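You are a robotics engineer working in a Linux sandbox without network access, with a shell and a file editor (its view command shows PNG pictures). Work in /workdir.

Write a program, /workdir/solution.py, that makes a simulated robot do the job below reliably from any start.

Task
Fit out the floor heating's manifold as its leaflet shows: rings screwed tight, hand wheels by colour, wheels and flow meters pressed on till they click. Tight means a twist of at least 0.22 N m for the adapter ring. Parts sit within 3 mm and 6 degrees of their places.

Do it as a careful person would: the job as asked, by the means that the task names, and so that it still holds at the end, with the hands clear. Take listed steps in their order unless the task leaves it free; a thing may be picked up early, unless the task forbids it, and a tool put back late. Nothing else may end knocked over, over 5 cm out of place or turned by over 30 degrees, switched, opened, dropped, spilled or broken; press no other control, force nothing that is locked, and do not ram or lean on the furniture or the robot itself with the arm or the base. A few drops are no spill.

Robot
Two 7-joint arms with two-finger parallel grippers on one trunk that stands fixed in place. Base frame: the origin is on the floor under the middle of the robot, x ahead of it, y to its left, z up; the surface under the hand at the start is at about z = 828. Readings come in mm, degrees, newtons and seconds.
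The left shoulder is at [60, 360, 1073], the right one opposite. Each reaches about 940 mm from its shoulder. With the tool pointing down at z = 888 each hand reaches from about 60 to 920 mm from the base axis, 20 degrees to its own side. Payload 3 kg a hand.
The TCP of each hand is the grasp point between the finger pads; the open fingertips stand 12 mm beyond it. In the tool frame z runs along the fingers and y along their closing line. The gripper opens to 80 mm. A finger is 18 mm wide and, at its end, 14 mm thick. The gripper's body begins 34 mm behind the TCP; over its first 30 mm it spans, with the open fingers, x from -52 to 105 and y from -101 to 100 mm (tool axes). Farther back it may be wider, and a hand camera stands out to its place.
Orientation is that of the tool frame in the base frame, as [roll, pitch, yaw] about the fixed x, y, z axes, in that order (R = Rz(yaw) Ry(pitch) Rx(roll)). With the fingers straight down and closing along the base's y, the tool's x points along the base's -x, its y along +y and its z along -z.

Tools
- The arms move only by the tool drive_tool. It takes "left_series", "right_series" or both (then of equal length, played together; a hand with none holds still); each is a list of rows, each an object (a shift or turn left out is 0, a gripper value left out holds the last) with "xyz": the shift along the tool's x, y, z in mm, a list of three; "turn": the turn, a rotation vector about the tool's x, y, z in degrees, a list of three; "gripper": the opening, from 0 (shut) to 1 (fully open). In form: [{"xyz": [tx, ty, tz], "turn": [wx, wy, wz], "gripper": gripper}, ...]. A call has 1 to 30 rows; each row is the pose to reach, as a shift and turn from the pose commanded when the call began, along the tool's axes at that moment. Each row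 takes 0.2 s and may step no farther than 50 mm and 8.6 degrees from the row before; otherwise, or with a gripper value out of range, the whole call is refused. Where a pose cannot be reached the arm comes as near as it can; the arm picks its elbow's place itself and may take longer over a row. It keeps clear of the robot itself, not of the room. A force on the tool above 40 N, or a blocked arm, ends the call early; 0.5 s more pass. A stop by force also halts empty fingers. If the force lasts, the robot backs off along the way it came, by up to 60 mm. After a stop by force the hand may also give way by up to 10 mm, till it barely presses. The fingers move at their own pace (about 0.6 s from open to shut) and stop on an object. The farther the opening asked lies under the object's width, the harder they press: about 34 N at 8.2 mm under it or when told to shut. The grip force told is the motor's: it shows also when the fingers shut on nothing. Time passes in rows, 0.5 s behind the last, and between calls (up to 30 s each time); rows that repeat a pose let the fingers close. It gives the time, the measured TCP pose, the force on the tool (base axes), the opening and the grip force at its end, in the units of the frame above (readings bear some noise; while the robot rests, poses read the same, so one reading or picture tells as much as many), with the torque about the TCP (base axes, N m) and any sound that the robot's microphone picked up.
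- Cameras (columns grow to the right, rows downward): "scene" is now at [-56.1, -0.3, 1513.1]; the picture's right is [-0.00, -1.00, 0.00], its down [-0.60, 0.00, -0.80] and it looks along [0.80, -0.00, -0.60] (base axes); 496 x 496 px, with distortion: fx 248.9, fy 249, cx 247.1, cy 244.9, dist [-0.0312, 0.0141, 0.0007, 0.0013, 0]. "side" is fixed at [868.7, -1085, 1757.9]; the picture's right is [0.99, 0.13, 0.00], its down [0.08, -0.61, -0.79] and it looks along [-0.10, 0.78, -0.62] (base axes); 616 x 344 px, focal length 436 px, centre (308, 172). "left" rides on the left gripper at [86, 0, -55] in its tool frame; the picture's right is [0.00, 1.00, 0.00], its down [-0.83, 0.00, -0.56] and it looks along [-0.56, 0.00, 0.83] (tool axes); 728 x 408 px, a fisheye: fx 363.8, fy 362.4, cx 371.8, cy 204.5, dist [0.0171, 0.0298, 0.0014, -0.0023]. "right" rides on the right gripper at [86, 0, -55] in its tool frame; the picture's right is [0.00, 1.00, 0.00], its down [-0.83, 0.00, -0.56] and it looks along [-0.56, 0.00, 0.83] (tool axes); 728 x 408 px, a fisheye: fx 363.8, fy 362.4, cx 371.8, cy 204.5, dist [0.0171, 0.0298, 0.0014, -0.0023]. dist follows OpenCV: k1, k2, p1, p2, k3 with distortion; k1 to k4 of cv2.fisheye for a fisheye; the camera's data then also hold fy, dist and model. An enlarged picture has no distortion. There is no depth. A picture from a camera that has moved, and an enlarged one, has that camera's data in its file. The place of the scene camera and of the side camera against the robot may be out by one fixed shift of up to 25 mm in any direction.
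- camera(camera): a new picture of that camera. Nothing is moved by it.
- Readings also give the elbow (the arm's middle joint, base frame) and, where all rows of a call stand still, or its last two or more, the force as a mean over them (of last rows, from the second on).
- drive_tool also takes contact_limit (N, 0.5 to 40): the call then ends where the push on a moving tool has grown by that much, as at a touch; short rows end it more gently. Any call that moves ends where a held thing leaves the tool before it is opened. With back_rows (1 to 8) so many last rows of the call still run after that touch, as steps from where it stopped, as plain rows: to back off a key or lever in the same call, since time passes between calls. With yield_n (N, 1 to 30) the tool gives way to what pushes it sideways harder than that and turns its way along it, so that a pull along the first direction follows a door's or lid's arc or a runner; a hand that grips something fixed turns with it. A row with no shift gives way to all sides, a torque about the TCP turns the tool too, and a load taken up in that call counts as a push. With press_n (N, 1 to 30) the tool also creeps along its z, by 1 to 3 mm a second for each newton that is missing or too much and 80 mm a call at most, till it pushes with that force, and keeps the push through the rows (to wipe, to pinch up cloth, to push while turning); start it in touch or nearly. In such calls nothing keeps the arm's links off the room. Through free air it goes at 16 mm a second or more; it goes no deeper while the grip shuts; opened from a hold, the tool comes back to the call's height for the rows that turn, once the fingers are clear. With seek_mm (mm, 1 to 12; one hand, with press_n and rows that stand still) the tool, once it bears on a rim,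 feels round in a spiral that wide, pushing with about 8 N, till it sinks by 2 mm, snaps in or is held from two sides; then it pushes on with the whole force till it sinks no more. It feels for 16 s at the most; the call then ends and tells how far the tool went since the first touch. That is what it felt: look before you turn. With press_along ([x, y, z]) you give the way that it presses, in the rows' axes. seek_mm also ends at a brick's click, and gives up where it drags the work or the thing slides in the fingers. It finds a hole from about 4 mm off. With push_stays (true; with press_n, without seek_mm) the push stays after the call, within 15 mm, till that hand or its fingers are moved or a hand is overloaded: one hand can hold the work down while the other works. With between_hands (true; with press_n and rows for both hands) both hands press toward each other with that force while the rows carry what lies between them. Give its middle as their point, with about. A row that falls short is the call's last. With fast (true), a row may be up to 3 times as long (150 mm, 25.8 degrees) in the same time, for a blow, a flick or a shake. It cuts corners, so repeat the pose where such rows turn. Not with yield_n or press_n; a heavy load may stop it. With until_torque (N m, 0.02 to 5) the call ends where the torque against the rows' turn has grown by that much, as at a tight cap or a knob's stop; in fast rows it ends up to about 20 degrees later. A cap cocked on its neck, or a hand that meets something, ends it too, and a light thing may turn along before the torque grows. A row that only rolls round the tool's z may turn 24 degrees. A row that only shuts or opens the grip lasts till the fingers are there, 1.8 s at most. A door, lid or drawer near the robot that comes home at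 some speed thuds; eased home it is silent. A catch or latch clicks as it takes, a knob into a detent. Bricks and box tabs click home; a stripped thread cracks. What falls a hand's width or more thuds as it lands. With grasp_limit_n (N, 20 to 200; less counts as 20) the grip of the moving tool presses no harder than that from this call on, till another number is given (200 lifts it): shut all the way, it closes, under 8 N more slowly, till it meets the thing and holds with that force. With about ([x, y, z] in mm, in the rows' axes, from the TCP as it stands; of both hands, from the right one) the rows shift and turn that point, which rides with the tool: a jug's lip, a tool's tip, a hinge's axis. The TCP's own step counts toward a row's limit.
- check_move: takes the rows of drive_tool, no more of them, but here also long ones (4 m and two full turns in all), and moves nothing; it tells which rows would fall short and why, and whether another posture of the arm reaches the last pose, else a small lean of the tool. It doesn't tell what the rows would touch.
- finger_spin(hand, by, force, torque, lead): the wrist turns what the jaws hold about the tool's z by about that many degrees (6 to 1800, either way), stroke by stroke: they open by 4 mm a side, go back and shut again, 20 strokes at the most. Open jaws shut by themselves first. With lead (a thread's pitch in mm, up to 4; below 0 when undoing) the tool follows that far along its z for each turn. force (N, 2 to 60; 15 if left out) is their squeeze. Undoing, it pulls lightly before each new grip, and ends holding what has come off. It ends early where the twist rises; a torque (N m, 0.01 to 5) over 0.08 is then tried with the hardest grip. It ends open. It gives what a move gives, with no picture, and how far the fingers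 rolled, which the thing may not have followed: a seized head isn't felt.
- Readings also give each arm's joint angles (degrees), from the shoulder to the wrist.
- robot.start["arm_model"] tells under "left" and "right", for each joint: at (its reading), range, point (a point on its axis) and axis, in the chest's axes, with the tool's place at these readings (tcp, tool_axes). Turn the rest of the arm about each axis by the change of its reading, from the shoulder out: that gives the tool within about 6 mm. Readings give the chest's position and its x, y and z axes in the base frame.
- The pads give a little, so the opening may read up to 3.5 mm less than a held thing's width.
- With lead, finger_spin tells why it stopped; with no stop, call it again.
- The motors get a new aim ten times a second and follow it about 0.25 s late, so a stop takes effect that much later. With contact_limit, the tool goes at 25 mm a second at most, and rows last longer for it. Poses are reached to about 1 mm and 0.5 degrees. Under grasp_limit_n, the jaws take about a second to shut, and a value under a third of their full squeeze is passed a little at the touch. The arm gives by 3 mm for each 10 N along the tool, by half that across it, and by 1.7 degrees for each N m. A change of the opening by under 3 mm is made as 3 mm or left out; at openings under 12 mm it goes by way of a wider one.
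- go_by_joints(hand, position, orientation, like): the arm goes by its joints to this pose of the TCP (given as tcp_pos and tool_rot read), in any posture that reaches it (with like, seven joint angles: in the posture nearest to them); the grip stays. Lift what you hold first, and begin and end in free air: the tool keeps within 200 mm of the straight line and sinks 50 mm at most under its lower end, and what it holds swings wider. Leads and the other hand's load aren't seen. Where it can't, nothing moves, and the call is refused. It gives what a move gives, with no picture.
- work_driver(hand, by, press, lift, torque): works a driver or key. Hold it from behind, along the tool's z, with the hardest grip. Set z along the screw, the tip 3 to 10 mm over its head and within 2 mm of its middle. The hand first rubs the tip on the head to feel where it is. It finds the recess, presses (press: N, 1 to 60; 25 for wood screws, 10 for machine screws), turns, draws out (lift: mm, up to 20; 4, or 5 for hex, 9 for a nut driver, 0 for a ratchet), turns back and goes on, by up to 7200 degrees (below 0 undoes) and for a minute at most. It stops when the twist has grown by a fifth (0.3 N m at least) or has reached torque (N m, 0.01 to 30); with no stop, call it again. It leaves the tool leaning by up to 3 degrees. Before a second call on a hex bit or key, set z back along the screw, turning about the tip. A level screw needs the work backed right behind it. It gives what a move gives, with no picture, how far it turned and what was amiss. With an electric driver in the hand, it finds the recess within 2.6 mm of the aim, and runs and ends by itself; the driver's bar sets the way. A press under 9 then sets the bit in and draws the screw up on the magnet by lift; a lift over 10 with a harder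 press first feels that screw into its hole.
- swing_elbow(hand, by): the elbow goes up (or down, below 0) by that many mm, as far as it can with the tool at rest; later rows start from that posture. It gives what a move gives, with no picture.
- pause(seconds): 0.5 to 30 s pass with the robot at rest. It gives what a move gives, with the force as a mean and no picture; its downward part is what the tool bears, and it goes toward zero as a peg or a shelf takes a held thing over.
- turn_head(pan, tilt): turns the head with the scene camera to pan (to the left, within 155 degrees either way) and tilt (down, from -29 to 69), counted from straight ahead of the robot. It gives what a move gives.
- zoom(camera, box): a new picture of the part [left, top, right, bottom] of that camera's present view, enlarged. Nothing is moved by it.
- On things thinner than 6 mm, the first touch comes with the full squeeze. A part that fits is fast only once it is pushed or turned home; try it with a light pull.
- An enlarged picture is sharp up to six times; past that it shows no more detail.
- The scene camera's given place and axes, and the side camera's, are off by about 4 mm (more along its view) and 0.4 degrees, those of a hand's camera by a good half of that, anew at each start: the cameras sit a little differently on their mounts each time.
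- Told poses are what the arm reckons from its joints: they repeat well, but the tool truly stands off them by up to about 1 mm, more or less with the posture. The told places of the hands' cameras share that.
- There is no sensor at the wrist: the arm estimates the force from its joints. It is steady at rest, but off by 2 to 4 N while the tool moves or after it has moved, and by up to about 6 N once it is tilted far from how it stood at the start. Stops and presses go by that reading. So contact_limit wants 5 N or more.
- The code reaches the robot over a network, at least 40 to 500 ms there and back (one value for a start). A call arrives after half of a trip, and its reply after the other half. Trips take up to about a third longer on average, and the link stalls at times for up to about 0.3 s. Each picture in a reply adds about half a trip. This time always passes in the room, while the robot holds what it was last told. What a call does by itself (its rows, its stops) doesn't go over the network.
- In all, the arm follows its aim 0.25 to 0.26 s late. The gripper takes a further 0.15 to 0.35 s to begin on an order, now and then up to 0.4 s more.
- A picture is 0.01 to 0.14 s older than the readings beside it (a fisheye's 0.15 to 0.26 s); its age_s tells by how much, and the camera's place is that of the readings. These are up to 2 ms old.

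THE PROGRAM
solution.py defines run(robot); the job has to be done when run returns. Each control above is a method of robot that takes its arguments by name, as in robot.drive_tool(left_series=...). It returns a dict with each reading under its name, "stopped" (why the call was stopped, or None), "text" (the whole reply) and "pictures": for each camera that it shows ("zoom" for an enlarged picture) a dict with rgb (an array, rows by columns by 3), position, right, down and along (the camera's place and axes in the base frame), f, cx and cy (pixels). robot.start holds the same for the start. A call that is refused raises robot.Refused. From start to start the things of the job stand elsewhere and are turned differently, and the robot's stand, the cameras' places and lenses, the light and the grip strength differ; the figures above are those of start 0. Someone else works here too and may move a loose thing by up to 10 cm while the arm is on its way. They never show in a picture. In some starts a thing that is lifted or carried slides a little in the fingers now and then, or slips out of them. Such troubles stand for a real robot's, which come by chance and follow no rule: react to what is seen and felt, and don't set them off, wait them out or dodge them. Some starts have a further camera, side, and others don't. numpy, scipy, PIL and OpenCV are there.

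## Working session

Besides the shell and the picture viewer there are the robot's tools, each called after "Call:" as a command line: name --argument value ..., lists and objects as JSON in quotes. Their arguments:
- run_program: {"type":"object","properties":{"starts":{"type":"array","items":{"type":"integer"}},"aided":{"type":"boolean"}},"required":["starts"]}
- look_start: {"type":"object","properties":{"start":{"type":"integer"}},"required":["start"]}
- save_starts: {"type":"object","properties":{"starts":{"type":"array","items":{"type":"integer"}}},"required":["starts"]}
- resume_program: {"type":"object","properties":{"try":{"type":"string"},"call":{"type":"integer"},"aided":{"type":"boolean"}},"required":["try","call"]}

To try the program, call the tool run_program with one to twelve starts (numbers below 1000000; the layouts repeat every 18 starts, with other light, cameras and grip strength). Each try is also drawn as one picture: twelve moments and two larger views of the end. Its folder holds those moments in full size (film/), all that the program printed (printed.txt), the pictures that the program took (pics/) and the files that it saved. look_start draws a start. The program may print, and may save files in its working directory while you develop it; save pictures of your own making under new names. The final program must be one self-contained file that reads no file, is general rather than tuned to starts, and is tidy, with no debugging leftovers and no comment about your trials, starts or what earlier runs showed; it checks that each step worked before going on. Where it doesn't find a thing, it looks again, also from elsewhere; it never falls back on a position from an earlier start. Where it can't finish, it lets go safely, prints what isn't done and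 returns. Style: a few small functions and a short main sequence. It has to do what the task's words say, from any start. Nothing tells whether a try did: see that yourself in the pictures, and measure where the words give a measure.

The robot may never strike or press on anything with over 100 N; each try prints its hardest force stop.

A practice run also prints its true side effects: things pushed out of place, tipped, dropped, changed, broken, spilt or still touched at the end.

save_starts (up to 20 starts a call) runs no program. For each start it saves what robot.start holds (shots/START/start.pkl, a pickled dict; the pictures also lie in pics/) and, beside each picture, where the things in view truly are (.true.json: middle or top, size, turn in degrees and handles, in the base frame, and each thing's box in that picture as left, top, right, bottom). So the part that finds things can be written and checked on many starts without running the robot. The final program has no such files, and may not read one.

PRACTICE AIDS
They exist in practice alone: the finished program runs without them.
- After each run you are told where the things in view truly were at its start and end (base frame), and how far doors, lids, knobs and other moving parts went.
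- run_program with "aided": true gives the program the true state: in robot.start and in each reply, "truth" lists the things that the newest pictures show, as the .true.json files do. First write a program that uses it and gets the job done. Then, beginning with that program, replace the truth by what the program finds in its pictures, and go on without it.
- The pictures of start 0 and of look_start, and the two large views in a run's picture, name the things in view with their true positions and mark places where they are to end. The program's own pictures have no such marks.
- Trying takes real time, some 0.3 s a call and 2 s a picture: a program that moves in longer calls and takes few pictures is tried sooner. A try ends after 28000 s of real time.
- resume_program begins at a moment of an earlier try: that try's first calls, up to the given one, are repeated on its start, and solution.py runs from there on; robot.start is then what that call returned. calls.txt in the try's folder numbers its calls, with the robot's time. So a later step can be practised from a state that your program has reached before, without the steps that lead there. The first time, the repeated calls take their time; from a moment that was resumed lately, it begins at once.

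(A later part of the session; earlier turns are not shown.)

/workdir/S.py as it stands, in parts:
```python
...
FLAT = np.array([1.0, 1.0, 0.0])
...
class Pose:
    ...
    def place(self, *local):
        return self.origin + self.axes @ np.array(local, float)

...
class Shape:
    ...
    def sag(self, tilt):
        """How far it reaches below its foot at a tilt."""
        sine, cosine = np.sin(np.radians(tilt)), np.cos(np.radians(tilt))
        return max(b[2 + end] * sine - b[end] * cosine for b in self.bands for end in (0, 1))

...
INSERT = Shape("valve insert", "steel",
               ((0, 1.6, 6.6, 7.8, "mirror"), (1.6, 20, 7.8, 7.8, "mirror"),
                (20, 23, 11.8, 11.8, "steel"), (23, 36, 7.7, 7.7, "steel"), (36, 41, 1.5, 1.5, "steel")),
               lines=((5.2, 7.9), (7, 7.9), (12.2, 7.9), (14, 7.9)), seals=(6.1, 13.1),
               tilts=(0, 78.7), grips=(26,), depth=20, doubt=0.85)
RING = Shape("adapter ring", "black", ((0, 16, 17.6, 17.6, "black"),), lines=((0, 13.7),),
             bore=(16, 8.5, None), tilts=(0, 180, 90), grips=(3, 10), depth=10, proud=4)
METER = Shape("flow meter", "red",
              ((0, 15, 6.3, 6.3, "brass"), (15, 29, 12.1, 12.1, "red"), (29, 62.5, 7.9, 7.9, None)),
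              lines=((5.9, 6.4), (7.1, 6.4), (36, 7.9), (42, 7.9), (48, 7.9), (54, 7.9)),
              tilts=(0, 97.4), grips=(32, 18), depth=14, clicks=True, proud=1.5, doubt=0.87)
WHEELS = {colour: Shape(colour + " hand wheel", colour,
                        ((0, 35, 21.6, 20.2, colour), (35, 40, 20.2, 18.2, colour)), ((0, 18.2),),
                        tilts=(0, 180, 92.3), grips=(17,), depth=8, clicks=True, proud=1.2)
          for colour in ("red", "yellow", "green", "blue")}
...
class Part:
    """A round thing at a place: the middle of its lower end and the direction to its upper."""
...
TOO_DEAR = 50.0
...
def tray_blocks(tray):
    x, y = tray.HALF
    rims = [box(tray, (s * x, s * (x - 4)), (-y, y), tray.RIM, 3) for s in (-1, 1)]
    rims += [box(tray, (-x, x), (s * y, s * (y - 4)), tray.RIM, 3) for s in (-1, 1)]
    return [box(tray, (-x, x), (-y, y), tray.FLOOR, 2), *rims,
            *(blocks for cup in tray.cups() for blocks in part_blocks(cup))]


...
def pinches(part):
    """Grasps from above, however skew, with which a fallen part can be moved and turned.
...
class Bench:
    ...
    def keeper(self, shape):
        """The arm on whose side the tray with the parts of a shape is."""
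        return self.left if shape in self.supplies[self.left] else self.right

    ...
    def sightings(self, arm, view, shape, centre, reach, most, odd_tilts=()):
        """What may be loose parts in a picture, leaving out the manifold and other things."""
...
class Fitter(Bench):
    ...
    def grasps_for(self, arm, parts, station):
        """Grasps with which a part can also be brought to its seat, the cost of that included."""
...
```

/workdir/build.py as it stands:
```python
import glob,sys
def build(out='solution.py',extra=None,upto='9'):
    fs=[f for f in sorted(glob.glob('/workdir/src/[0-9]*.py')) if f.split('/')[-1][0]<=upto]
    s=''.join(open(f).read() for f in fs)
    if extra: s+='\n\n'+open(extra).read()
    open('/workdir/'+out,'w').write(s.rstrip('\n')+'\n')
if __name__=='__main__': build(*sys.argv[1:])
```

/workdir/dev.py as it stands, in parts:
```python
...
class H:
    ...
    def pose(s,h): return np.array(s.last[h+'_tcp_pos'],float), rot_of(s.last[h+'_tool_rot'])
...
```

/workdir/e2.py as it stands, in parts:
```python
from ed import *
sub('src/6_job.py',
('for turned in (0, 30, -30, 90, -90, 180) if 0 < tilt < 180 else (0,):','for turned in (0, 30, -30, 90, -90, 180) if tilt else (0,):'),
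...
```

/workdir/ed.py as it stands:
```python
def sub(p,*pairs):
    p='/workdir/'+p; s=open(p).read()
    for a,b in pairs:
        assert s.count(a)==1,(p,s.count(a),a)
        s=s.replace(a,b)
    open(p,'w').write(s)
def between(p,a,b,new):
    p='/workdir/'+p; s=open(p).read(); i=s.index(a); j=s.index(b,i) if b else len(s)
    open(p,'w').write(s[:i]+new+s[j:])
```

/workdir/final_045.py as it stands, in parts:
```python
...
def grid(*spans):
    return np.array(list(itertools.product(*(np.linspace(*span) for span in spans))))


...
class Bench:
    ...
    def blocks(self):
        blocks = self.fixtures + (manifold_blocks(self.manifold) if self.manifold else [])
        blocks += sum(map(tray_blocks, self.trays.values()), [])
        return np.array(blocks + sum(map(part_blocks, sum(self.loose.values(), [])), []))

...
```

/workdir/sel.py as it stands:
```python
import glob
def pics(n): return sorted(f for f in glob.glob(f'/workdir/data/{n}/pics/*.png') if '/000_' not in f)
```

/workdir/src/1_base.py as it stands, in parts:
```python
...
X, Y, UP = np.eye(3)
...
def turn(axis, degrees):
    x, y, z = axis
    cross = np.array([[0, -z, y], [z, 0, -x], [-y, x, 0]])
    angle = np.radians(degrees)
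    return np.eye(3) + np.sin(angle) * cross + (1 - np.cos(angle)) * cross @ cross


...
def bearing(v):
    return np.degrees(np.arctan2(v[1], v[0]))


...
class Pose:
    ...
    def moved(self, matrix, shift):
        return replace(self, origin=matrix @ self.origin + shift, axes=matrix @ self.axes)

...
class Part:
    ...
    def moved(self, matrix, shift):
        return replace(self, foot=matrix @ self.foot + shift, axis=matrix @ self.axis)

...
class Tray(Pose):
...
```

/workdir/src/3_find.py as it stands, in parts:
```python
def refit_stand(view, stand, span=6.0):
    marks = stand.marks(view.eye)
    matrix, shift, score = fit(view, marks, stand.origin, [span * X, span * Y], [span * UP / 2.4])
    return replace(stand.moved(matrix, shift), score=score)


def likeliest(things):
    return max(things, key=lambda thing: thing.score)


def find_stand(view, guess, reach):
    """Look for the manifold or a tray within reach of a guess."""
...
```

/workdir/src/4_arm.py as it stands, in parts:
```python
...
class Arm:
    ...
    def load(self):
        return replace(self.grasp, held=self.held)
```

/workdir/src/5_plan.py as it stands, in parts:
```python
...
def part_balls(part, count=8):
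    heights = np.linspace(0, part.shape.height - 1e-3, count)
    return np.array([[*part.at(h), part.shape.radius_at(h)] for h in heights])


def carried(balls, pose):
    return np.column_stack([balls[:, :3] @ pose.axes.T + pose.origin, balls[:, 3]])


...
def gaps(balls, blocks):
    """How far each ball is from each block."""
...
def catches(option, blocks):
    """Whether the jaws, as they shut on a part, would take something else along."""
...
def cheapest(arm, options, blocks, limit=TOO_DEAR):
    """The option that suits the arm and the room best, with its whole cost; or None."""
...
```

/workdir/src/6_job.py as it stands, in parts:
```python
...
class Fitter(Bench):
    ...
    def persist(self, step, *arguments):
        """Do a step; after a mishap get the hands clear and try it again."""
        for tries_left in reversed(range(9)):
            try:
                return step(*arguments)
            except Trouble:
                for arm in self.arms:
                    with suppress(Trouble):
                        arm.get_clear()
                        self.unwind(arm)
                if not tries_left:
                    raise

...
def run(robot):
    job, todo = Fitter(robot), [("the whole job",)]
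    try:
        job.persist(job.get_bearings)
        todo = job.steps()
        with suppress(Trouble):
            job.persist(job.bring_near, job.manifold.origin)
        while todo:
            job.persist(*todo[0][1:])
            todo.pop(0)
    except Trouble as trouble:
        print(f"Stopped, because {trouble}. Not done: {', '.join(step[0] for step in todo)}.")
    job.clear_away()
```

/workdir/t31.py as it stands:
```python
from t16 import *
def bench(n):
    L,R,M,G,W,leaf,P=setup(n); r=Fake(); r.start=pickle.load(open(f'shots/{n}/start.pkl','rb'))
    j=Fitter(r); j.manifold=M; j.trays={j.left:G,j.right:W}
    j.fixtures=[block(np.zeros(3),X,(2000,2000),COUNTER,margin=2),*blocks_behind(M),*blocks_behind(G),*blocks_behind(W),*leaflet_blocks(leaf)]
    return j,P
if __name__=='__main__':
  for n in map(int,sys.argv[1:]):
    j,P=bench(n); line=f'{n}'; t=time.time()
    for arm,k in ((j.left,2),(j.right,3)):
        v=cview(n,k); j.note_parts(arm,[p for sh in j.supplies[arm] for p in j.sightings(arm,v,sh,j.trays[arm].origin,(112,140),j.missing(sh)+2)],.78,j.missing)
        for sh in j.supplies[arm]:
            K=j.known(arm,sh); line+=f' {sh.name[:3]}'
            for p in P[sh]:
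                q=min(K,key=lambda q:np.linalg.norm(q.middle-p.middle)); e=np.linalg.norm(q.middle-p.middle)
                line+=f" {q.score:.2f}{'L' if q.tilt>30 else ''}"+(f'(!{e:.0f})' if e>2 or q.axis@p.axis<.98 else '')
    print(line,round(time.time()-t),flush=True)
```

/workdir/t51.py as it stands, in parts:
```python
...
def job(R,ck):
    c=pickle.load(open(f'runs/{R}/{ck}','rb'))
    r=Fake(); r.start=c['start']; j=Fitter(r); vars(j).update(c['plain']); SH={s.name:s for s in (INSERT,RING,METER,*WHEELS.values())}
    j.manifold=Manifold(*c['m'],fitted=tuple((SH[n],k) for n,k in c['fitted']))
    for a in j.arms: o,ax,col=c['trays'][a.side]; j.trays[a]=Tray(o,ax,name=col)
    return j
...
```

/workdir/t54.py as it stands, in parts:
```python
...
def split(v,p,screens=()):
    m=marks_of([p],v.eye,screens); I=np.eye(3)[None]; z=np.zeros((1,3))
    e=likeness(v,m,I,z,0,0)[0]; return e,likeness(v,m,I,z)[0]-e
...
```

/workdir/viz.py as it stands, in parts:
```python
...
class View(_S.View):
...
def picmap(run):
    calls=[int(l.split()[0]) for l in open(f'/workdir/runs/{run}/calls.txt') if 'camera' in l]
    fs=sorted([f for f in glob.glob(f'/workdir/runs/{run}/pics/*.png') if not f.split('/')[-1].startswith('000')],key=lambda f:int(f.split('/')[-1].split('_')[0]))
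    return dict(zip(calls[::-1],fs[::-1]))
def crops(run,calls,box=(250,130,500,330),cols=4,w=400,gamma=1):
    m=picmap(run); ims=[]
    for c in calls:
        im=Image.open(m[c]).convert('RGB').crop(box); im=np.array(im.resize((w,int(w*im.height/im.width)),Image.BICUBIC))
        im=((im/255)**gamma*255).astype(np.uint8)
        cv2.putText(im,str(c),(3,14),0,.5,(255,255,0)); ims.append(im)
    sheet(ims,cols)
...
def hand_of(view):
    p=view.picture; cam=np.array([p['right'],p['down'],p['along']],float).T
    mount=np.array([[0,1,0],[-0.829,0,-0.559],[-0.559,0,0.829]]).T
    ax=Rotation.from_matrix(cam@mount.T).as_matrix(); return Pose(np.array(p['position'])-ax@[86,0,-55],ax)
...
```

View /workdir/pics/z.png

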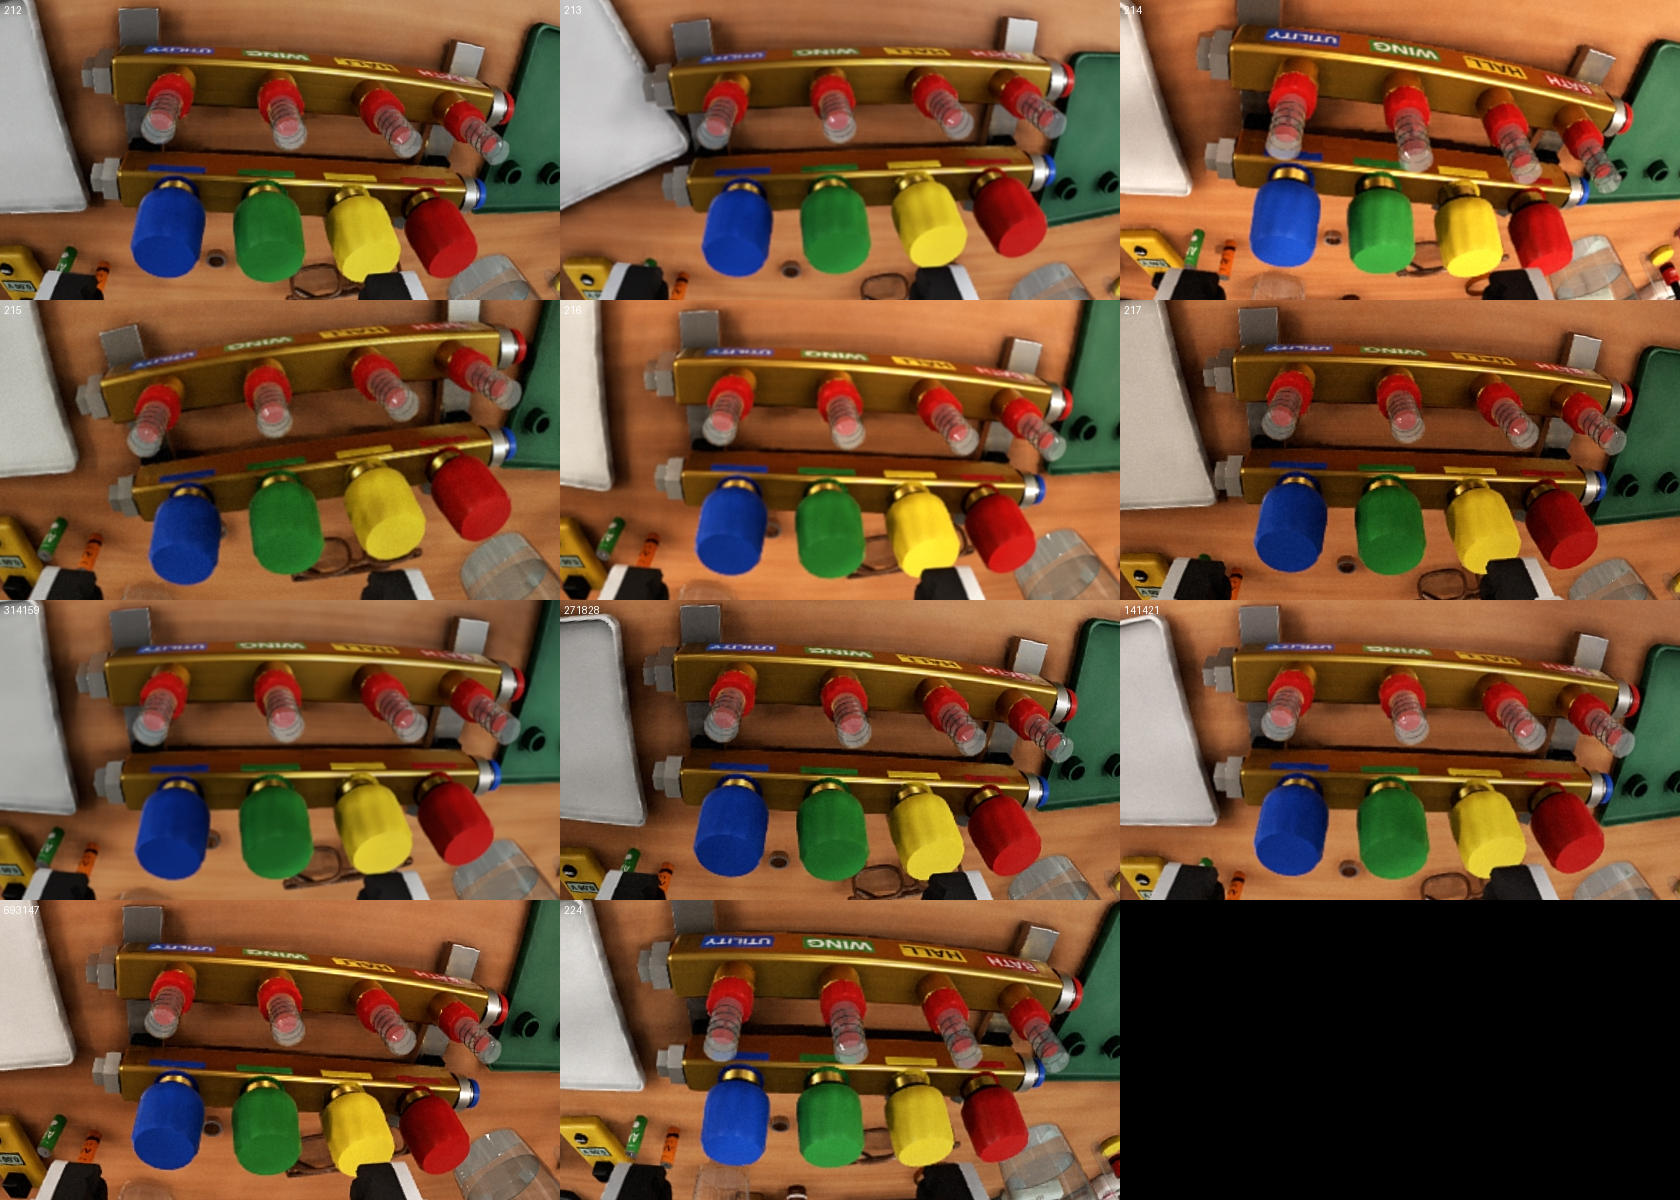

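```bash
cd /workdir && sed -n 1,60p viz.py | head -70; python3 - <<'E'
import glob,pickle,numpy as np,re
for d in sorted(glob.glob('/workdir/runs/0[34][0149]_start*')):
    if d.split('/')[-1][:3] not in ('039','040','041','044'): continue
    cks=sorted(glob.glob(d+'/ck_*.pkl'),key=lambda p:int(re.findall(r'\d+',p)[-1]))
    if not cks: continue
    a,b=(pickle.load(open(c,'rb')) for c in (cks[0],cks[-1]))
    out=[]
    for s in ('left','right'):
        (o0,a0,_),(o1,a1,_)=a['trays'][s],b['trays'][s]
        out.append((round(np.linalg.norm(o1-o0)),round(np.degrees(np.arctan2(a1[1,0],a1[0,0])-np.arctan2(a0[1,0],a0[0,0])))))
    if max(abs(v) for o in out for v in o)>3: print(d.split('/')[-1],out)
E
```

```text
import build; build.build('S.py')
from S import *
from dev import load
import S as _S
class View(_S.View):
    def __init__(s,p,fix=np.zeros(3)): super().__init__(p); s.mount(fix)
    def mount(s,fix):
        fix=np.r_[fix,0,0,0]; axes=np.array([s.picture[k] for k in ('right','down','along')],float)
        s.eye=np.asarray(s.picture['position'],float)+fix[:3]@axes; s.axes=rotation(fix[3:6])@axes
from sel import pics
import json,time
from PIL import Image
def truth(n): return json.load(open(f'/workdir/data/{n}/truth.json'))
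def overlay(view,things,centre=None,half=60,size=300,gain=True,txt=''):
    im=view.rgb.copy()
    if centre is None: u0,v0,k=0,0,size/728; W,H=size,int(408*k)
    else:
        u,v=view.pixels(np.array(centre,float)); r=half*view.picture['f']/np.linalg.norm(centre-view.eye); k=size/(2*r); u0,v0=u-r,v-r; W=H=size
    im=cv2.warpAffine(im,np.array([[k,0,-k*u0],[0,k,-k*v0]]),(W,H),flags=cv2.INTER_CUBIC)
    im=(np.clip(im,0,1)**(.7 if gain else 1)*255).astype(np.uint8)
    for t in things:
        P=outline(t,view.eye)[:,:3] if isinstance(t,Part) else t
        for a,b in (view.pixels(P)-[u0,v0])*k:
            if 0<=a<W and 0<=b<H: cv2.circle(im,(int(a*16),int(b*16)),12,(0,255,255),-1,cv2.LINE_AA,4)
    for i,l in enumerate(txt.split('\n')): cv2.putText(im,l,(3,12+12*i),0,.4,(255,255,0))
    return im
def sheet(ims,cols,out='/workdir/pics/z.png'):
    h,w=max(i.shape[0] for i in ims),max(i.shape[1] for i in ims)
    W=np.zeros((h*((len(ims)+cols-1)//cols),w*cols,3),np.uint8)
    for k,i in enumerate(ims): W[k//cols*h:k//cols*h+i.shape[0],k%cols*w:k%cols*w+i.shape[1]]=i
    Image.fromarray(W).save(out)
np.set_printoptions(precision=2,suppress=True,linewidth=170)
import pickle
FIX=pickle.load(open('/workdir/fix.pkl','rb'))
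def cview(n,k):
    f=pics(n)[k]; return View(load(f),FIX[n,'L' if 'left' in f else 'R'][:6])
import glob
def picmap(run):
    calls=[int(l.split()[0]) for l in open(f'/workdir/runs/{run}/calls.txt') if 'camera' in l]
    fs=sorted([f for f in glob.glob(f'/workdir/runs/{run}/pics/*.png') if not f.split('/')[-1].startswith('000')],key=lambda f:int(f.split('/')[-1].split('_')[0]))
    return dict(zip(calls[::-1],fs[::-1]))
def crops(run,calls,box=(250,130,500,330),cols=4,w=400,gamma=1):
    m=picmap(run); ims=[]
    for c in calls:
        im=Image.open(m[c]).convert('RGB').crop(box); im=np.array(im.resize((w,int(w*im.height/im.width)),Image.BICUBIC))
        im=((im/255)**gamma*255).astype(np.uint8)
        cv2.putText(im,str(c),(3,14),0,.5,(255,255,0)); ims.append(im)
    sheet(ims,cols)
def ckfix(run):
    f=sorted(glob.glob(f'/workdir/runs/{run}/ck_*.pkl'))[0]; return pickle.load(open(f,'rb'))
def rview(run,call,_c={}):
    if run not in _c: _c[run]=(picmap(run),ckfix(run))
    m,c=_c[run]; f=m[call]; return View(load(f),c['fix']['left' if 'left' in f else 'right'])
def hand_of(view):
    p=view.picture; cam=np.array([p['right'],p['down'],p['along']],float).T
    mount=np.array([[0,1,0],[-0.829,0,-0.559],[-0.559,0,0.829]]).T
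    ax=Rotation.from_matrix(cam@mount.T).as_matrix(); return Pose(np.array(p['position'])-ax@[86,0,-55],ax)
def hview(run,call,width):
    v=rview(run,call); h=hand_of(v)
    for sign,o in itertools.product((-1,1),(PAD,FINGER)):
039_start90 [(4, 0), (1, 0)]
039_start91 [(3, 0), (21, -2)]
039_start95 [(0, 0), (16, 1)]
040_start100 [(1, 0), (4, 0)]
040_start105 [(5, 0), (6, 1)]
040_start94 [(4, 0), (2, 0)]
041_start18007 [(1, 0), (7, 1)]
041_start36013 [(4, 0), (3, 0)]
041_start54002 [(4, 0), (1, 0)]
044_start203 [(1, 0), (13, 0)]
044_start204 [(4, 1), (1, 0)]
044_start205 [(0, 0), (9, 2)]
```

```bash
cd /workdir && cat > t70.py <<'E'
from viz import *
import sys
run=sys.argv[1]; m=picmap(run)
man=np.array(eval(sys.argv[2])+(828,),float)
calls=sorted(c for c in m if 'right' in m[c])
tray=None
for c in calls:
    v=View(load(m[c])); h=hand_of(v)
    if h.origin[2]<1040 or h.origin[1]>man[1]-200: continue
    if tray is None:
        if c<10: continue
        tray=find_stand(v,Tray(man+[-20,-325,0],np.eye(3),name='white tray'),(150,150)); t=tray
    else:
        t=refit_stand(v,tray,9)
        if t.score<1.3:
            t=likeliest([find_stand(v,tray.moved(turn(UP,a),tray.origin-turn(UP,a)@tray.origin),(80,80)) for a in (-30,0,30)])
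    if t.score>1.2:
        if np.linalg.norm(t.origin-tray.origin)>3 or t is tray or abs(bearing(t.axes[:,0])-bearing(tray.axes[:,0]))>1.5: print(c,t.origin[:2],round(bearing(t.axes[:,0]),1),round(t.score,2),'prev call',globals().get('last'))
        tray=t; last=c
print('end',tray.origin[:2],round(bearing(tray.axes[:,0]),1),last)
E
python3 t70.py 045_start213 "(694,-82)"
```

```text
15 [ 707.84 -402.49] 5.5 1.75 prev call None
745 [ 685.78 -378.34] 23.0 1.78 prev call 722
749 [ 686.86 -382.87] 22.9 1.86 prev call 747
end [ 686.86 -382.87] 22.9 749
```

```bash
cd /workdir && sed -n 715,750p runs/045_start213/calls.txt | awk '{printf "%s:%s:%s  ", $1,$2,substr($4,1,6)} NR%9==0{print ""}'; python3 - <<'E'
from viz import *
m=picmap('045_start213'); cs=[c for c in sorted(m) if 720<=c<=750]; print(cs)
for c in cs:
    h=hand_of(View(load(m[c]))); print(c,h.origin,round(h.heading),round(h.lean))
crops('045_start213',cs[:9],box=(0,0,728,408),cols=3,w=560)
E
```

```text
715:1109.7:drive_  716:1110.5:drive_  717:1111.9:drive_  718:1113.2:drive_  719:1117.3:drive_  720:1117.4:camera  721:1121.0:drive_  722:1121.1:camera  723:1123.5:drive_  
724:1123.7:camera  725:1129.5:drive_  726:1129.6:camera  727:1131.3:drive_  728:1132.3:drive_  729:1133.3:drive_  730:1135.6:drive_  731:1136.6:drive_  732:1137.6:drive_  
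733:1138.7:drive_  734:1144.4:drive_  735:1145.6:drive_  736:1148.7:drive_  737:1148.8:camera  738:1156.1:drive_  739:1157.2:drive_  740:1158.7:drive_  741:1159.5:drive_  
742:1160.9:drive_  743:1162.1:drive_  744:1165.0:drive_  745:1165.1:camera  746:1166.4:drive_  747:1166.5:camera  748:1168.0:drive_  749:1168.1:camera  750:1170.1:drive_  
[720, 722, 724, 726, 737, 745, 747, 749]
720 [ 666.67  -99.65 1033.78] 0 0
722 [ 662.85 -399.58 1053.77] 0 0
724 [ 608.91 -495.07  959.14] 0 0
726 [ 629.26 -489.59  912.39] -71 0
737 [ 675.98 -399.81  993.89] 0 0
745 [ 664.21 -400.42 1052.83] 0 0
747 [ 664.21 -399.08 1073.24] 0 0
749 [ 642.27 -378.5  1053.77] 0 0
```

View /workdir/pics/z.png

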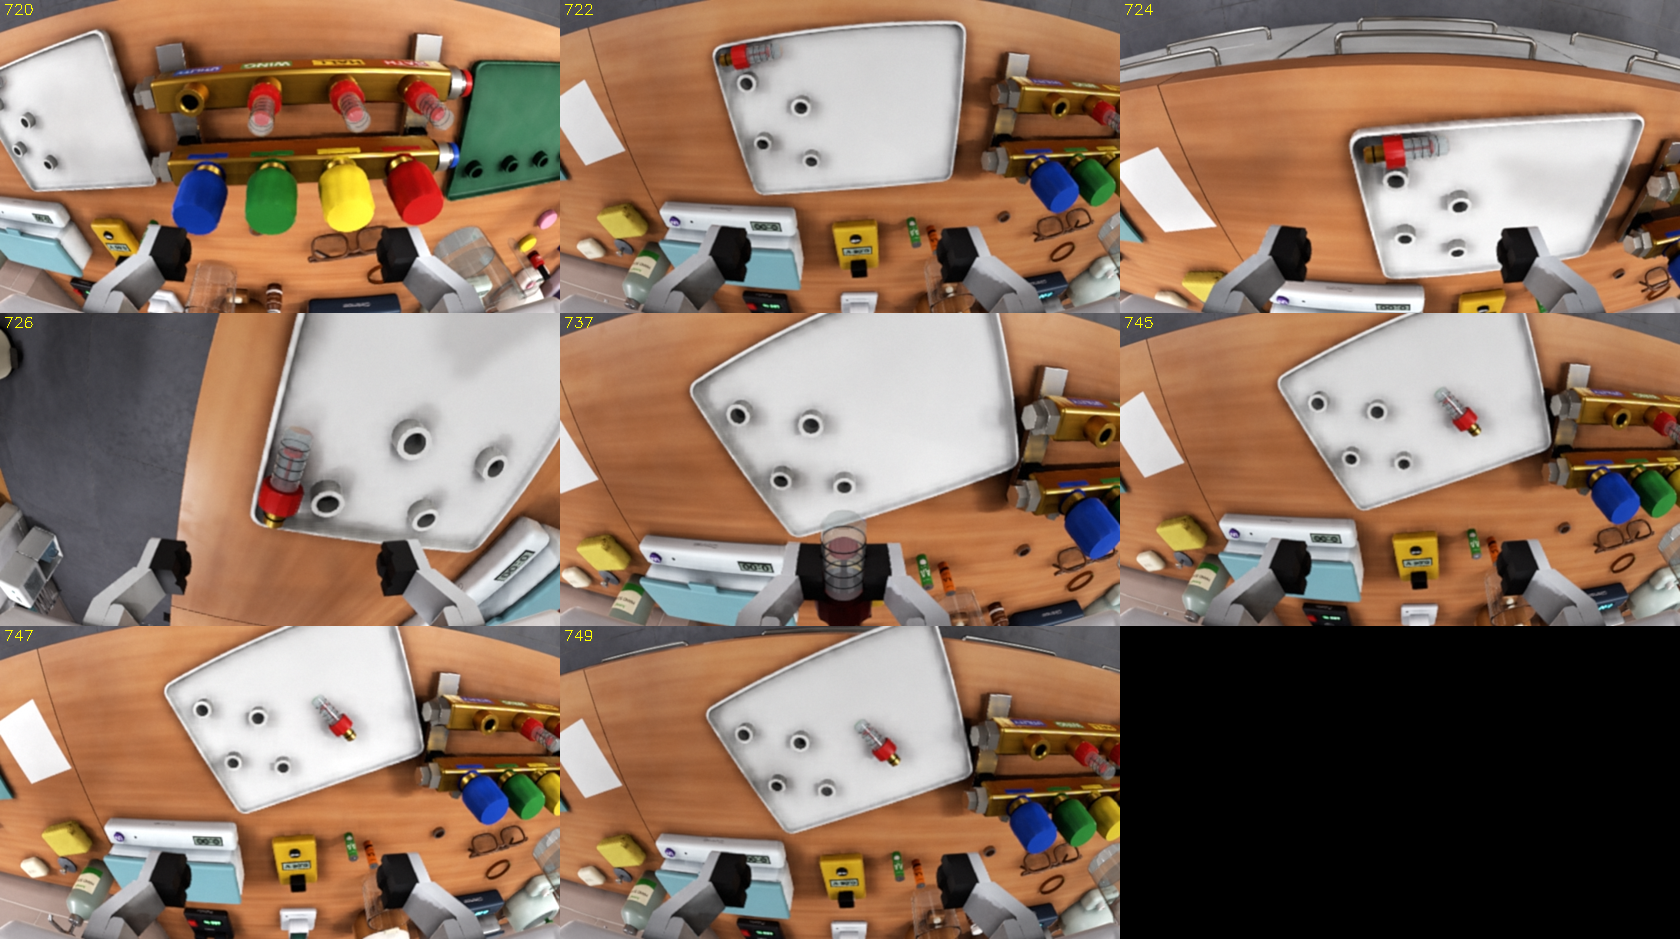

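```bash
cd /workdir && cat > solution.py <<'E'
def run(robot):
    def tell(r):
        print(r["clock"], r["right_tcp_pos"], r["right_tool_rot"], r["right_force"], r["right_width"], r["right_grip_force"], r["stopped"], [l for l in r["text"].split("\n") if l.startswith("heard")])
    tell(robot.start)
    robot.camera(camera="right")
    tell(robot.drive_tool(right_series=[{"gripper": 0}] * 2, grasp_limit_n=34))
    robot.camera(camera="right")
    for dz in (6, 10, 20, 29):
        tell(robot.drive_tool(right_series=[{"xyz": [0, 0, -dz]}] * 2))
        robot.camera(camera="right")
E
```

```text
(no output)
```

Call:
resume_program --try "045_start213" --call 733

```text
start 213: the program ran to its end; ended at 1149 s after 11 calls; force stops 0; side effects: mf meter3 is still touched; picture: runs/047_start213/film.png
truly, at the start (base frame, mm): heating manifold middle [694.0, -82.0, 868.0], turned -87.0 degrees; valve insert middle [716.0, 350.0, 852.0], turned 66.0 degrees; valve insert middle [737.0, 125.0, 852.0], turned 68.0 degrees; valve insert middle [727.0, 227.0, 852.0], turned -92.0 degrees; valve insert middle [799.0, 250.0, 852.0], turned 14.0 degrees; adapter ring middle [654.0, 330.0, 840.0], turned -83.0 degrees; red hand wheel middle [648.0, -312.0, 852.0], turned -84.0 degrees; flow meter middle [762.0, -440.0, 863.0], turned -84.0 degrees; adapter ring middle [662.0, 267.0, 840.0], turned -83.0 degrees; yellow hand wheel middle [732.0, -382.0, 852.0], turned -92.0 degrees; flow meter middle [776.0, -505.0, 844.0], turned -174.0 degrees; adapter ring middle [651.0, 201.0, 840.0], turned -17.0 degrees; green hand wheel middle [656.0, -385.0, 852.0], turned -84.0 degrees; flow meter middle [635.0, -434.0, 844.0], turned 113.0 degrees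; adapter ring middle [679.0, 140.0, 840.0], turned -83.0 degrees; blue hand wheel middle [713.0, -300.0, 852.0], turned 162.0 degrees
truly, at the end (base frame, mm): heating manifold middle [693.0, -82.0, 868.0], turned -87.0 degrees; valve insert middle [729.0, 13.0, 908.0], turned -3.0 degrees; valve insert middle [733.0, -49.0, 908.0], turned 72.0 degrees; valve insert middle [739.0, -173.0, 908.0], turned -119.0 degrees; valve insert middle [736.0, -111.0, 908.0], turned -16.0 degrees; adapter ring middle [730.0, 13.0, 908.0], turned -75.0 degrees; red hand wheel middle [730.0, 13.0, 927.0], turned -40.0 degrees; flow meter middle [652.0, 9.0, 909.0], turned -63.0 degrees; adapter ring middle [736.0, -111.0, 908.0], turned -106.0 degrees; yellow hand wheel middle [733.0, -49.0, 927.0], turned -41.0 degrees; flow meter middle [658.0, -115.0, 909.0], turned -115.0 degrees; adapter ring middle [739.0, -173.0, 908.0], turned -62.0 degrees; green hand wheel middle [736.0, -111.0, 927.0], turned -80.0 degrees; flow meter middle [655.0, -53.0, 909.0], turned -151.0 degrees; adapter ring middle [733.0, -49.0, 908.0], turned -3.0 degrees; blue hand wheel middle [739.0, -173.0, 927.0], turned -159.0 degrees
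1138.7 [628.5, -490.7, 846.5] [179.7, 0.1, 109.8] [0.0, -0.6, -0.6] 39.2 0.0 None []
1144.6 [628.4, -491.0, 847.0] [179.9, 0.2, 109.4] [-0.2, -1.8, 1.3] 20.6 35.3 None []
1145.8 [628.6, -490.9, 852.1] [179.7, 0.2, 109.5] [1.0, -1.0, -2.4] 19.5 34.6 None []
1146.9 [628.4, -490.5, 862.3] [179.7, 0.1, 109.9] [1.0, -1.6, 0.2] 14.7 34.8 None []
1148.1 [628.0, -490.8, 882.4] [179.7, 0.1, 109.8] [0.0, -0.9, 0.1] 14.7 34.7 None []
1149.2 [628.0, -491.1, 911.4] [179.7, 0.1, 109.8] [0.1, -0.4, -1.0] 14.7 35.2 None []
```

```bash
cd /workdir && cp final_045.py solution.py && python3 - <<'E'
from PIL import Image
import glob,os
d=sorted(glob.glob('runs/047_*'))[0]
fs=sorted(glob.glob(d+'/pics/*right.png'),key=lambda p:int(os.path.basename(p).split('_')[0]))[-6:]
print(fs)
o=Image.new('RGB',(3*560,2*400))
for i,f in enumerate(fs): o.paste(Image.open(f).crop((150,100,580,408)).resize((560,400)),((i%3)*560,(i//3)*400))
o.save('pics/z.png')
E
```

```text
['runs/047_start213/pics/795_right.png', 'runs/047_start213/pics/797_right.png', 'runs/047_start213/pics/799_right.png', 'runs/047_start213/pics/801_right.png', 'runs/047_start213/pics/803_right.png', 'runs/047_start213/pics/805_right.png']
```

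View /workdir/pics/z.png

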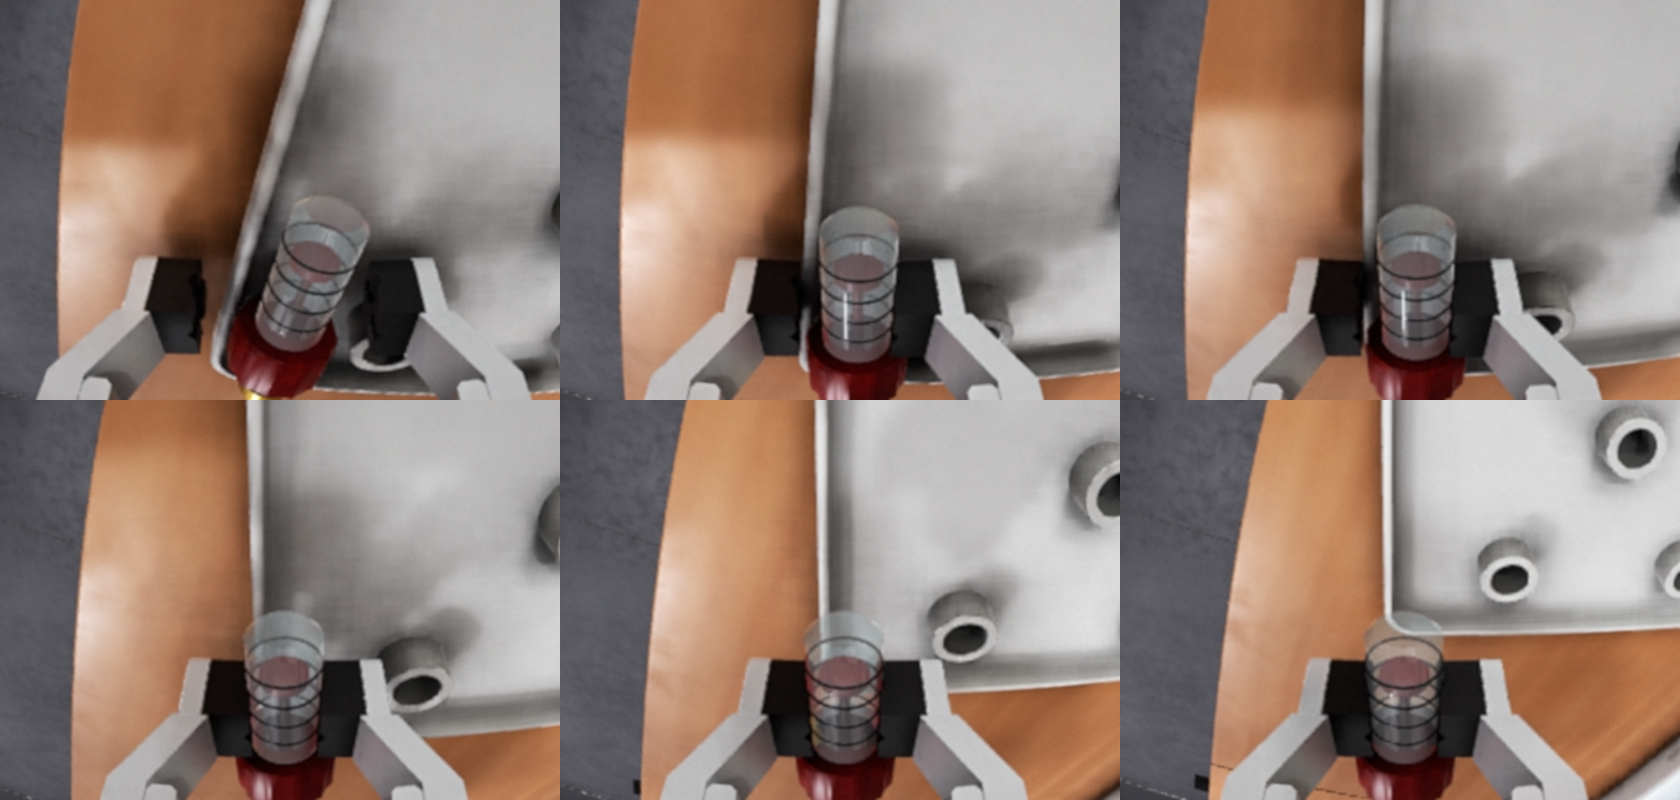

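```bash
cd /workdir; cat t51.py | head -20; python3 - <<'E'
from ed import *
between('src/5_plan.py','def catches(','def cheapest(','''def catches(option, blocks):
    """Whether anything but the part and what bears it is between the fingertips."""
    if not option.held:
        return False
    core = carried(part_balls(option.held, 20) * [1, 1, 1, 0], option.pose)
    others = blocks[gaps(core, blocks).min(0) > -1]
    swept = grid((-9, 9, 5), (-option.opening / 2, option.opening / 2, 21), (7, 12, 2), (0, 0, 1))
    return gaps(carried(swept, option.pose), others).min() < -0.3


''')
E
grep -n "def catches" -A14 src/5_plan.py
```

```text
from t31 import *
def job(R,ck):
    c=pickle.load(open(f'runs/{R}/{ck}','rb'))
    r=Fake(); r.start=c['start']; j=Fitter(r); vars(j).update(c['plain']); SH={s.name:s for s in (INSERT,RING,METER,*WHEELS.values())}
    j.manifold=Manifold(*c['m'],fitted=tuple((SH[n],k) for n,k in c['fitted']))
    for a in j.arms: o,ax,col=c['trays'][a.side]; j.trays[a]=Tray(o,ax,name=col)
    return j
if __name__=='__main__':
  R='036_start70'; j=job(R,'ck_157.pkl'); T=j.trays[j.left]; true=np.array([787,245,840.])
  taken=np.array(j.fixtures+manifold_blocks(j.manifold))
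  for k in (177,179,181,183,185,187,189,191,193,195,318,320):
    v,h=hview(R,k,80); c=v.eye+v.axes[2]*(836-v.eye[2])/v.axes[2][2]
    F=find_parts(v,INSERT,true,(130,170),j.floor_at,T.cups(),12,INSERT.tilts)
    s=''
    for i,p in enumerate(F):
        los=gaps(np.linspace([*p.middle,4],[*v.eye,4],30),taken).min(); e=np.linalg.norm(p.middle-true)
        s+=f" {'*' if e<15 else ''}{p.score:.2f}{'x' if los<0 else ''}"+(f'(e{e:.0f} t{p.tilt:.0f} b{bearing(p.axis):.0f})' if e<15 else '')
    print(k,v.eye.round(),s)
142:def catches(option, blocks):
143-    """Whether anything but the part and what bears it is between the fingertips."""
144-    if not option.held:
145-        return False
146-    core = carried(part_balls(option.held, 20) * [1, 1, 1, 0], option.pose)
147-    others = blocks[gaps(core, blocks).min(0) > -1]
148-    swept = grid((-9, 9, 5), (-option.opening / 2, option.opening / 2, 21), (7, 12, 2), (0, 0, 1))
149-    return gaps(carried(swept, option.pose), others).min() < -0.3
150-
151-
152-def cheapest(arm, options, blocks, limit=TOO_DEAR):
153-    """The option that suits the arm and the room best, with its whole cost; or None."""
154-    rated = [replace(option, cost=option.cost + awkwardness(arm, option.pose))
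155-             for option in options if option.cost < limit and option.pose.lean < STEEPEST]
156-    best = None
```

```bash
cd /workdir && cat > t71.py <<'E'
from t51 import *
import S as M, re, collections
new=M.catches
def old(option, blocks):
    if not option.held: return False
    swept = grid((-9, 9, 5), (option.span / 2 + 1.2, option.opening / 2, 4), (7, 12, 2), (0, 0, 1))
    swept = np.vstack([swept, swept * [1, -1, 1, 1]])
    return gaps(carried(swept, option.pose), blocks).min() < -0.3
def cks(R): return sorted((os.path.basename(p) for p in glob.glob(f'runs/{R}/ck_*.pkl')),key=lambda p:int(re.findall(r'\d+',p)[-1]))
import os
def plan(j,arm,part,station,f):
    M.catches=f; j.loose[arm]=[part]
    grasp=cheapest(arm,j.grasps_for(arm,[part],station),j.blocks())
    limit=grasp.cost-10 if grasp else TOO_DEAR
    h=limit>0 and part.tilt>30 and cheapest(arm,pinches(part),j.blocks(),limit)
    o=h or grasp
    if not o: return None
    T=j.trays[arm]; a=(bearing(o.pose.axes[:,1])-bearing(T.axes[:,0]))%90; a=min(a,90-a)
    return dict(kind='pinch' if h else 'grasp',cost=round(o.cost,1),caught=bool(new(o,j.blocks())),angle=round(a),z=round(o.pose.origin[2],1),span=o.span,lean=round(o.pose.lean),pose=o.pose)
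def show(d): return d and {k:v for k,v in d.items() if k!='pose'}
if __name__=='__main__':
  if sys.argv[1]=='one':
    R='040_start105'; j=job(R,cks(R)[-2]); arm=j.right
    j.trays[arm]=Tray(np.array([707.8,-402.5,828]),turn(UP,5.5),name='white tray')
    v=View(load(picmap('045_start213')[724]))
    p=likeliest(j.sightings(arm,v,METER,np.array([635,-495,843.]),(30,30),2,j.PROPPED)); print(p.foot,p.tilt,bearing(p.axis),p.score)
    for f in (old,new): print(show(plan(j,arm,p,3,f)))
  else:
    g=np.random.default_rng(int(sys.argv[1])); runs=sorted(os.path.basename(d) for d in glob.glob('runs/044_*'))
    st=collections.Counter()
    for n in range(int(sys.argv[2])):
        R=g.choice(runs); shape,tilt=[(METER,97.4),(METER,97.4),(INSERT,78.7),(METER,0),(INSERT,0),(RING,0),(WHEELS['red'],0)][g.integers(7)]
        j=job(R,cks(R)[{METER:17,INSERT:1,RING:5}.get(shape,13)]); arm=j.keeper(shape); T=j.trays[arm]
        B=np.array(tray_blocks(T)[1:])
        while True:
            ax=turn(UP,g.uniform(0,360))@turn(Y,tilt)@UP; pt=T.place(g.uniform(-95,95),g.uniform(-126,126),4)
            p=Part(shape,pt-shape.height/2*ax*FLAT+shape.sag(tilt)*UP,ax); d=gaps(part_balls(p,30),B).min()
            if -1<d<3: break
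        k=0 if shape not in (METER,) else g.integers(4)
        a,b=plan(j,arm,p,k,old),plan(j,arm,p,k,new)
        same=(a is None and b is None) or (a and b and np.allclose(a['pose'].place(9,9,9),b['pose'].place(9,9,9)) and a['cost']==b['cost'])
        st[shape.name[:8],tilt,'same' if same else 'diff']+=1
        if not same or not a or a['caught']: print(R[4:],shape.name[:8],tilt,'\n   old',show(a),'\n   new',show(b),flush=True)
    print(st)
E
timeout 300 python3 t71.py one; (timeout 500 python3 t71.py 1 60 > o71a.txt &) ; timeout 500 python3 t71.py 2 60 > o71b.txt; sleep 20; cat o71a.txt o71b.txt | sed "s/'//g; s/np.float64//g" | cut -c1-130
```

```text
[ 633.91 -525.58  847.88] 97.4 94.13333333333334 1.3369482329011335
{'kind': 'pinch', 'cost': np.float64(5.4), 'caught': True, 'angle': 14, 'z': np.float64(848.9), 'span': 27, 'lean': 25}
{'kind': 'pinch', 'cost': np.float64(8.7), 'caught': False, 'angle': 16, 'z': np.float64(855.0), 'span': 27, 'lean': 50}
start209 valve in 78.7 
   old {kind: grasp, cost: (10.5), caught: False, angle: 41, z: (855.8), span: (15.4), lean: 34} 
   new {kind: grasp, cost: (6.4), caught: False, angle: 43, z: (855.5), span: (15.4), lean: 35}
start206 flow met 97.4 
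   old {kind: pinch, cost: (4.4), caught: True, angle: 10, z: (853.8), span: 27, lean: 25} 
   new {kind: pinch, cost: (5.4), caught: False, angle: 5, z: (852.6), span: 64, lean: 25}
Counter({(flow met, 97.4, same): 17, (valve in, 0, same): 13, (red hand, 0, same): 12, (flow met, 0, same): 8, (adapter , 0, same)
start211 flow met 97.4 
   old {kind: pinch, cost: (6.7), caught: True, angle: 24, z: (852.5), span: 23, lean: 25} 
   new {kind: pinch, cost: (7.8), caught: False, angle: 24, z: (855.0), span: 27, lean: 50}
start206 valve in 78.7 
   old {kind: grasp, cost: (8.8), caught: False, angle: 22, z: (855.9), span: (15.4), lean: 28} 
   new {kind: grasp, cost: (6.3), caught: False, angle: 19, z: (855.5), span: (15.4), lean: 35}
Counter({(flow met, 97.4, same): 15, (adapter , 0, same): 12, (valve in, 0, same): 10, (flow met, 0, same): 9, (red hand, 0, same)
```

```bash
cd /workdir && python3 - <<'E'
from ed import *
sub('src/6_job.py',
('''            except Trouble:
                for arm in self.arms:
''','''            except Trouble as trouble:
                print(f"Mishap: {trouble}.")
                for arm in self.arms:
'''))
E
python3 build.py clean.py; python3 lint.py; python3 build.py; cmp solution.py clean.py && python3 -c "import solution" && diff final_045.py solution.py
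```

```text
unused ['__init__', 'run'] Lost 0
long colour_spots 25
long pinches 24
1638 []
1046c1046
<     """Whether the jaws, as they shut on a part, would take something else along."""
---
>     """Whether anything but the part and what bears it is between the fingertips."""
1049,1051c1049,1052
<     swept = grid((-9, 9, 5), (option.span / 2 + 1.2, option.opening / 2, 4), (7, 12, 2), (0, 0, 1))
<     swept = np.vstack([swept, swept * [1, -1, 1, 1]])
<     return gaps(carried(swept, option.pose), blocks).min() < -0.3
---
>     core = carried(part_balls(option.held, 20) * [1, 1, 1, 0], option.pose)
>     others = blocks[gaps(core, blocks).min(0) > -1]
>     swept = grid((-9, 9, 5), (-option.opening / 2, option.opening / 2, 21), (7, 12, 2), (0, 0, 1))
>     return gaps(carried(swept, option.pose), others).min() < -0.3
1595c1596,1597
<             except Trouble:
---
>             except Trouble as trouble:
>                 print(f"Mishap: {trouble}.")
```

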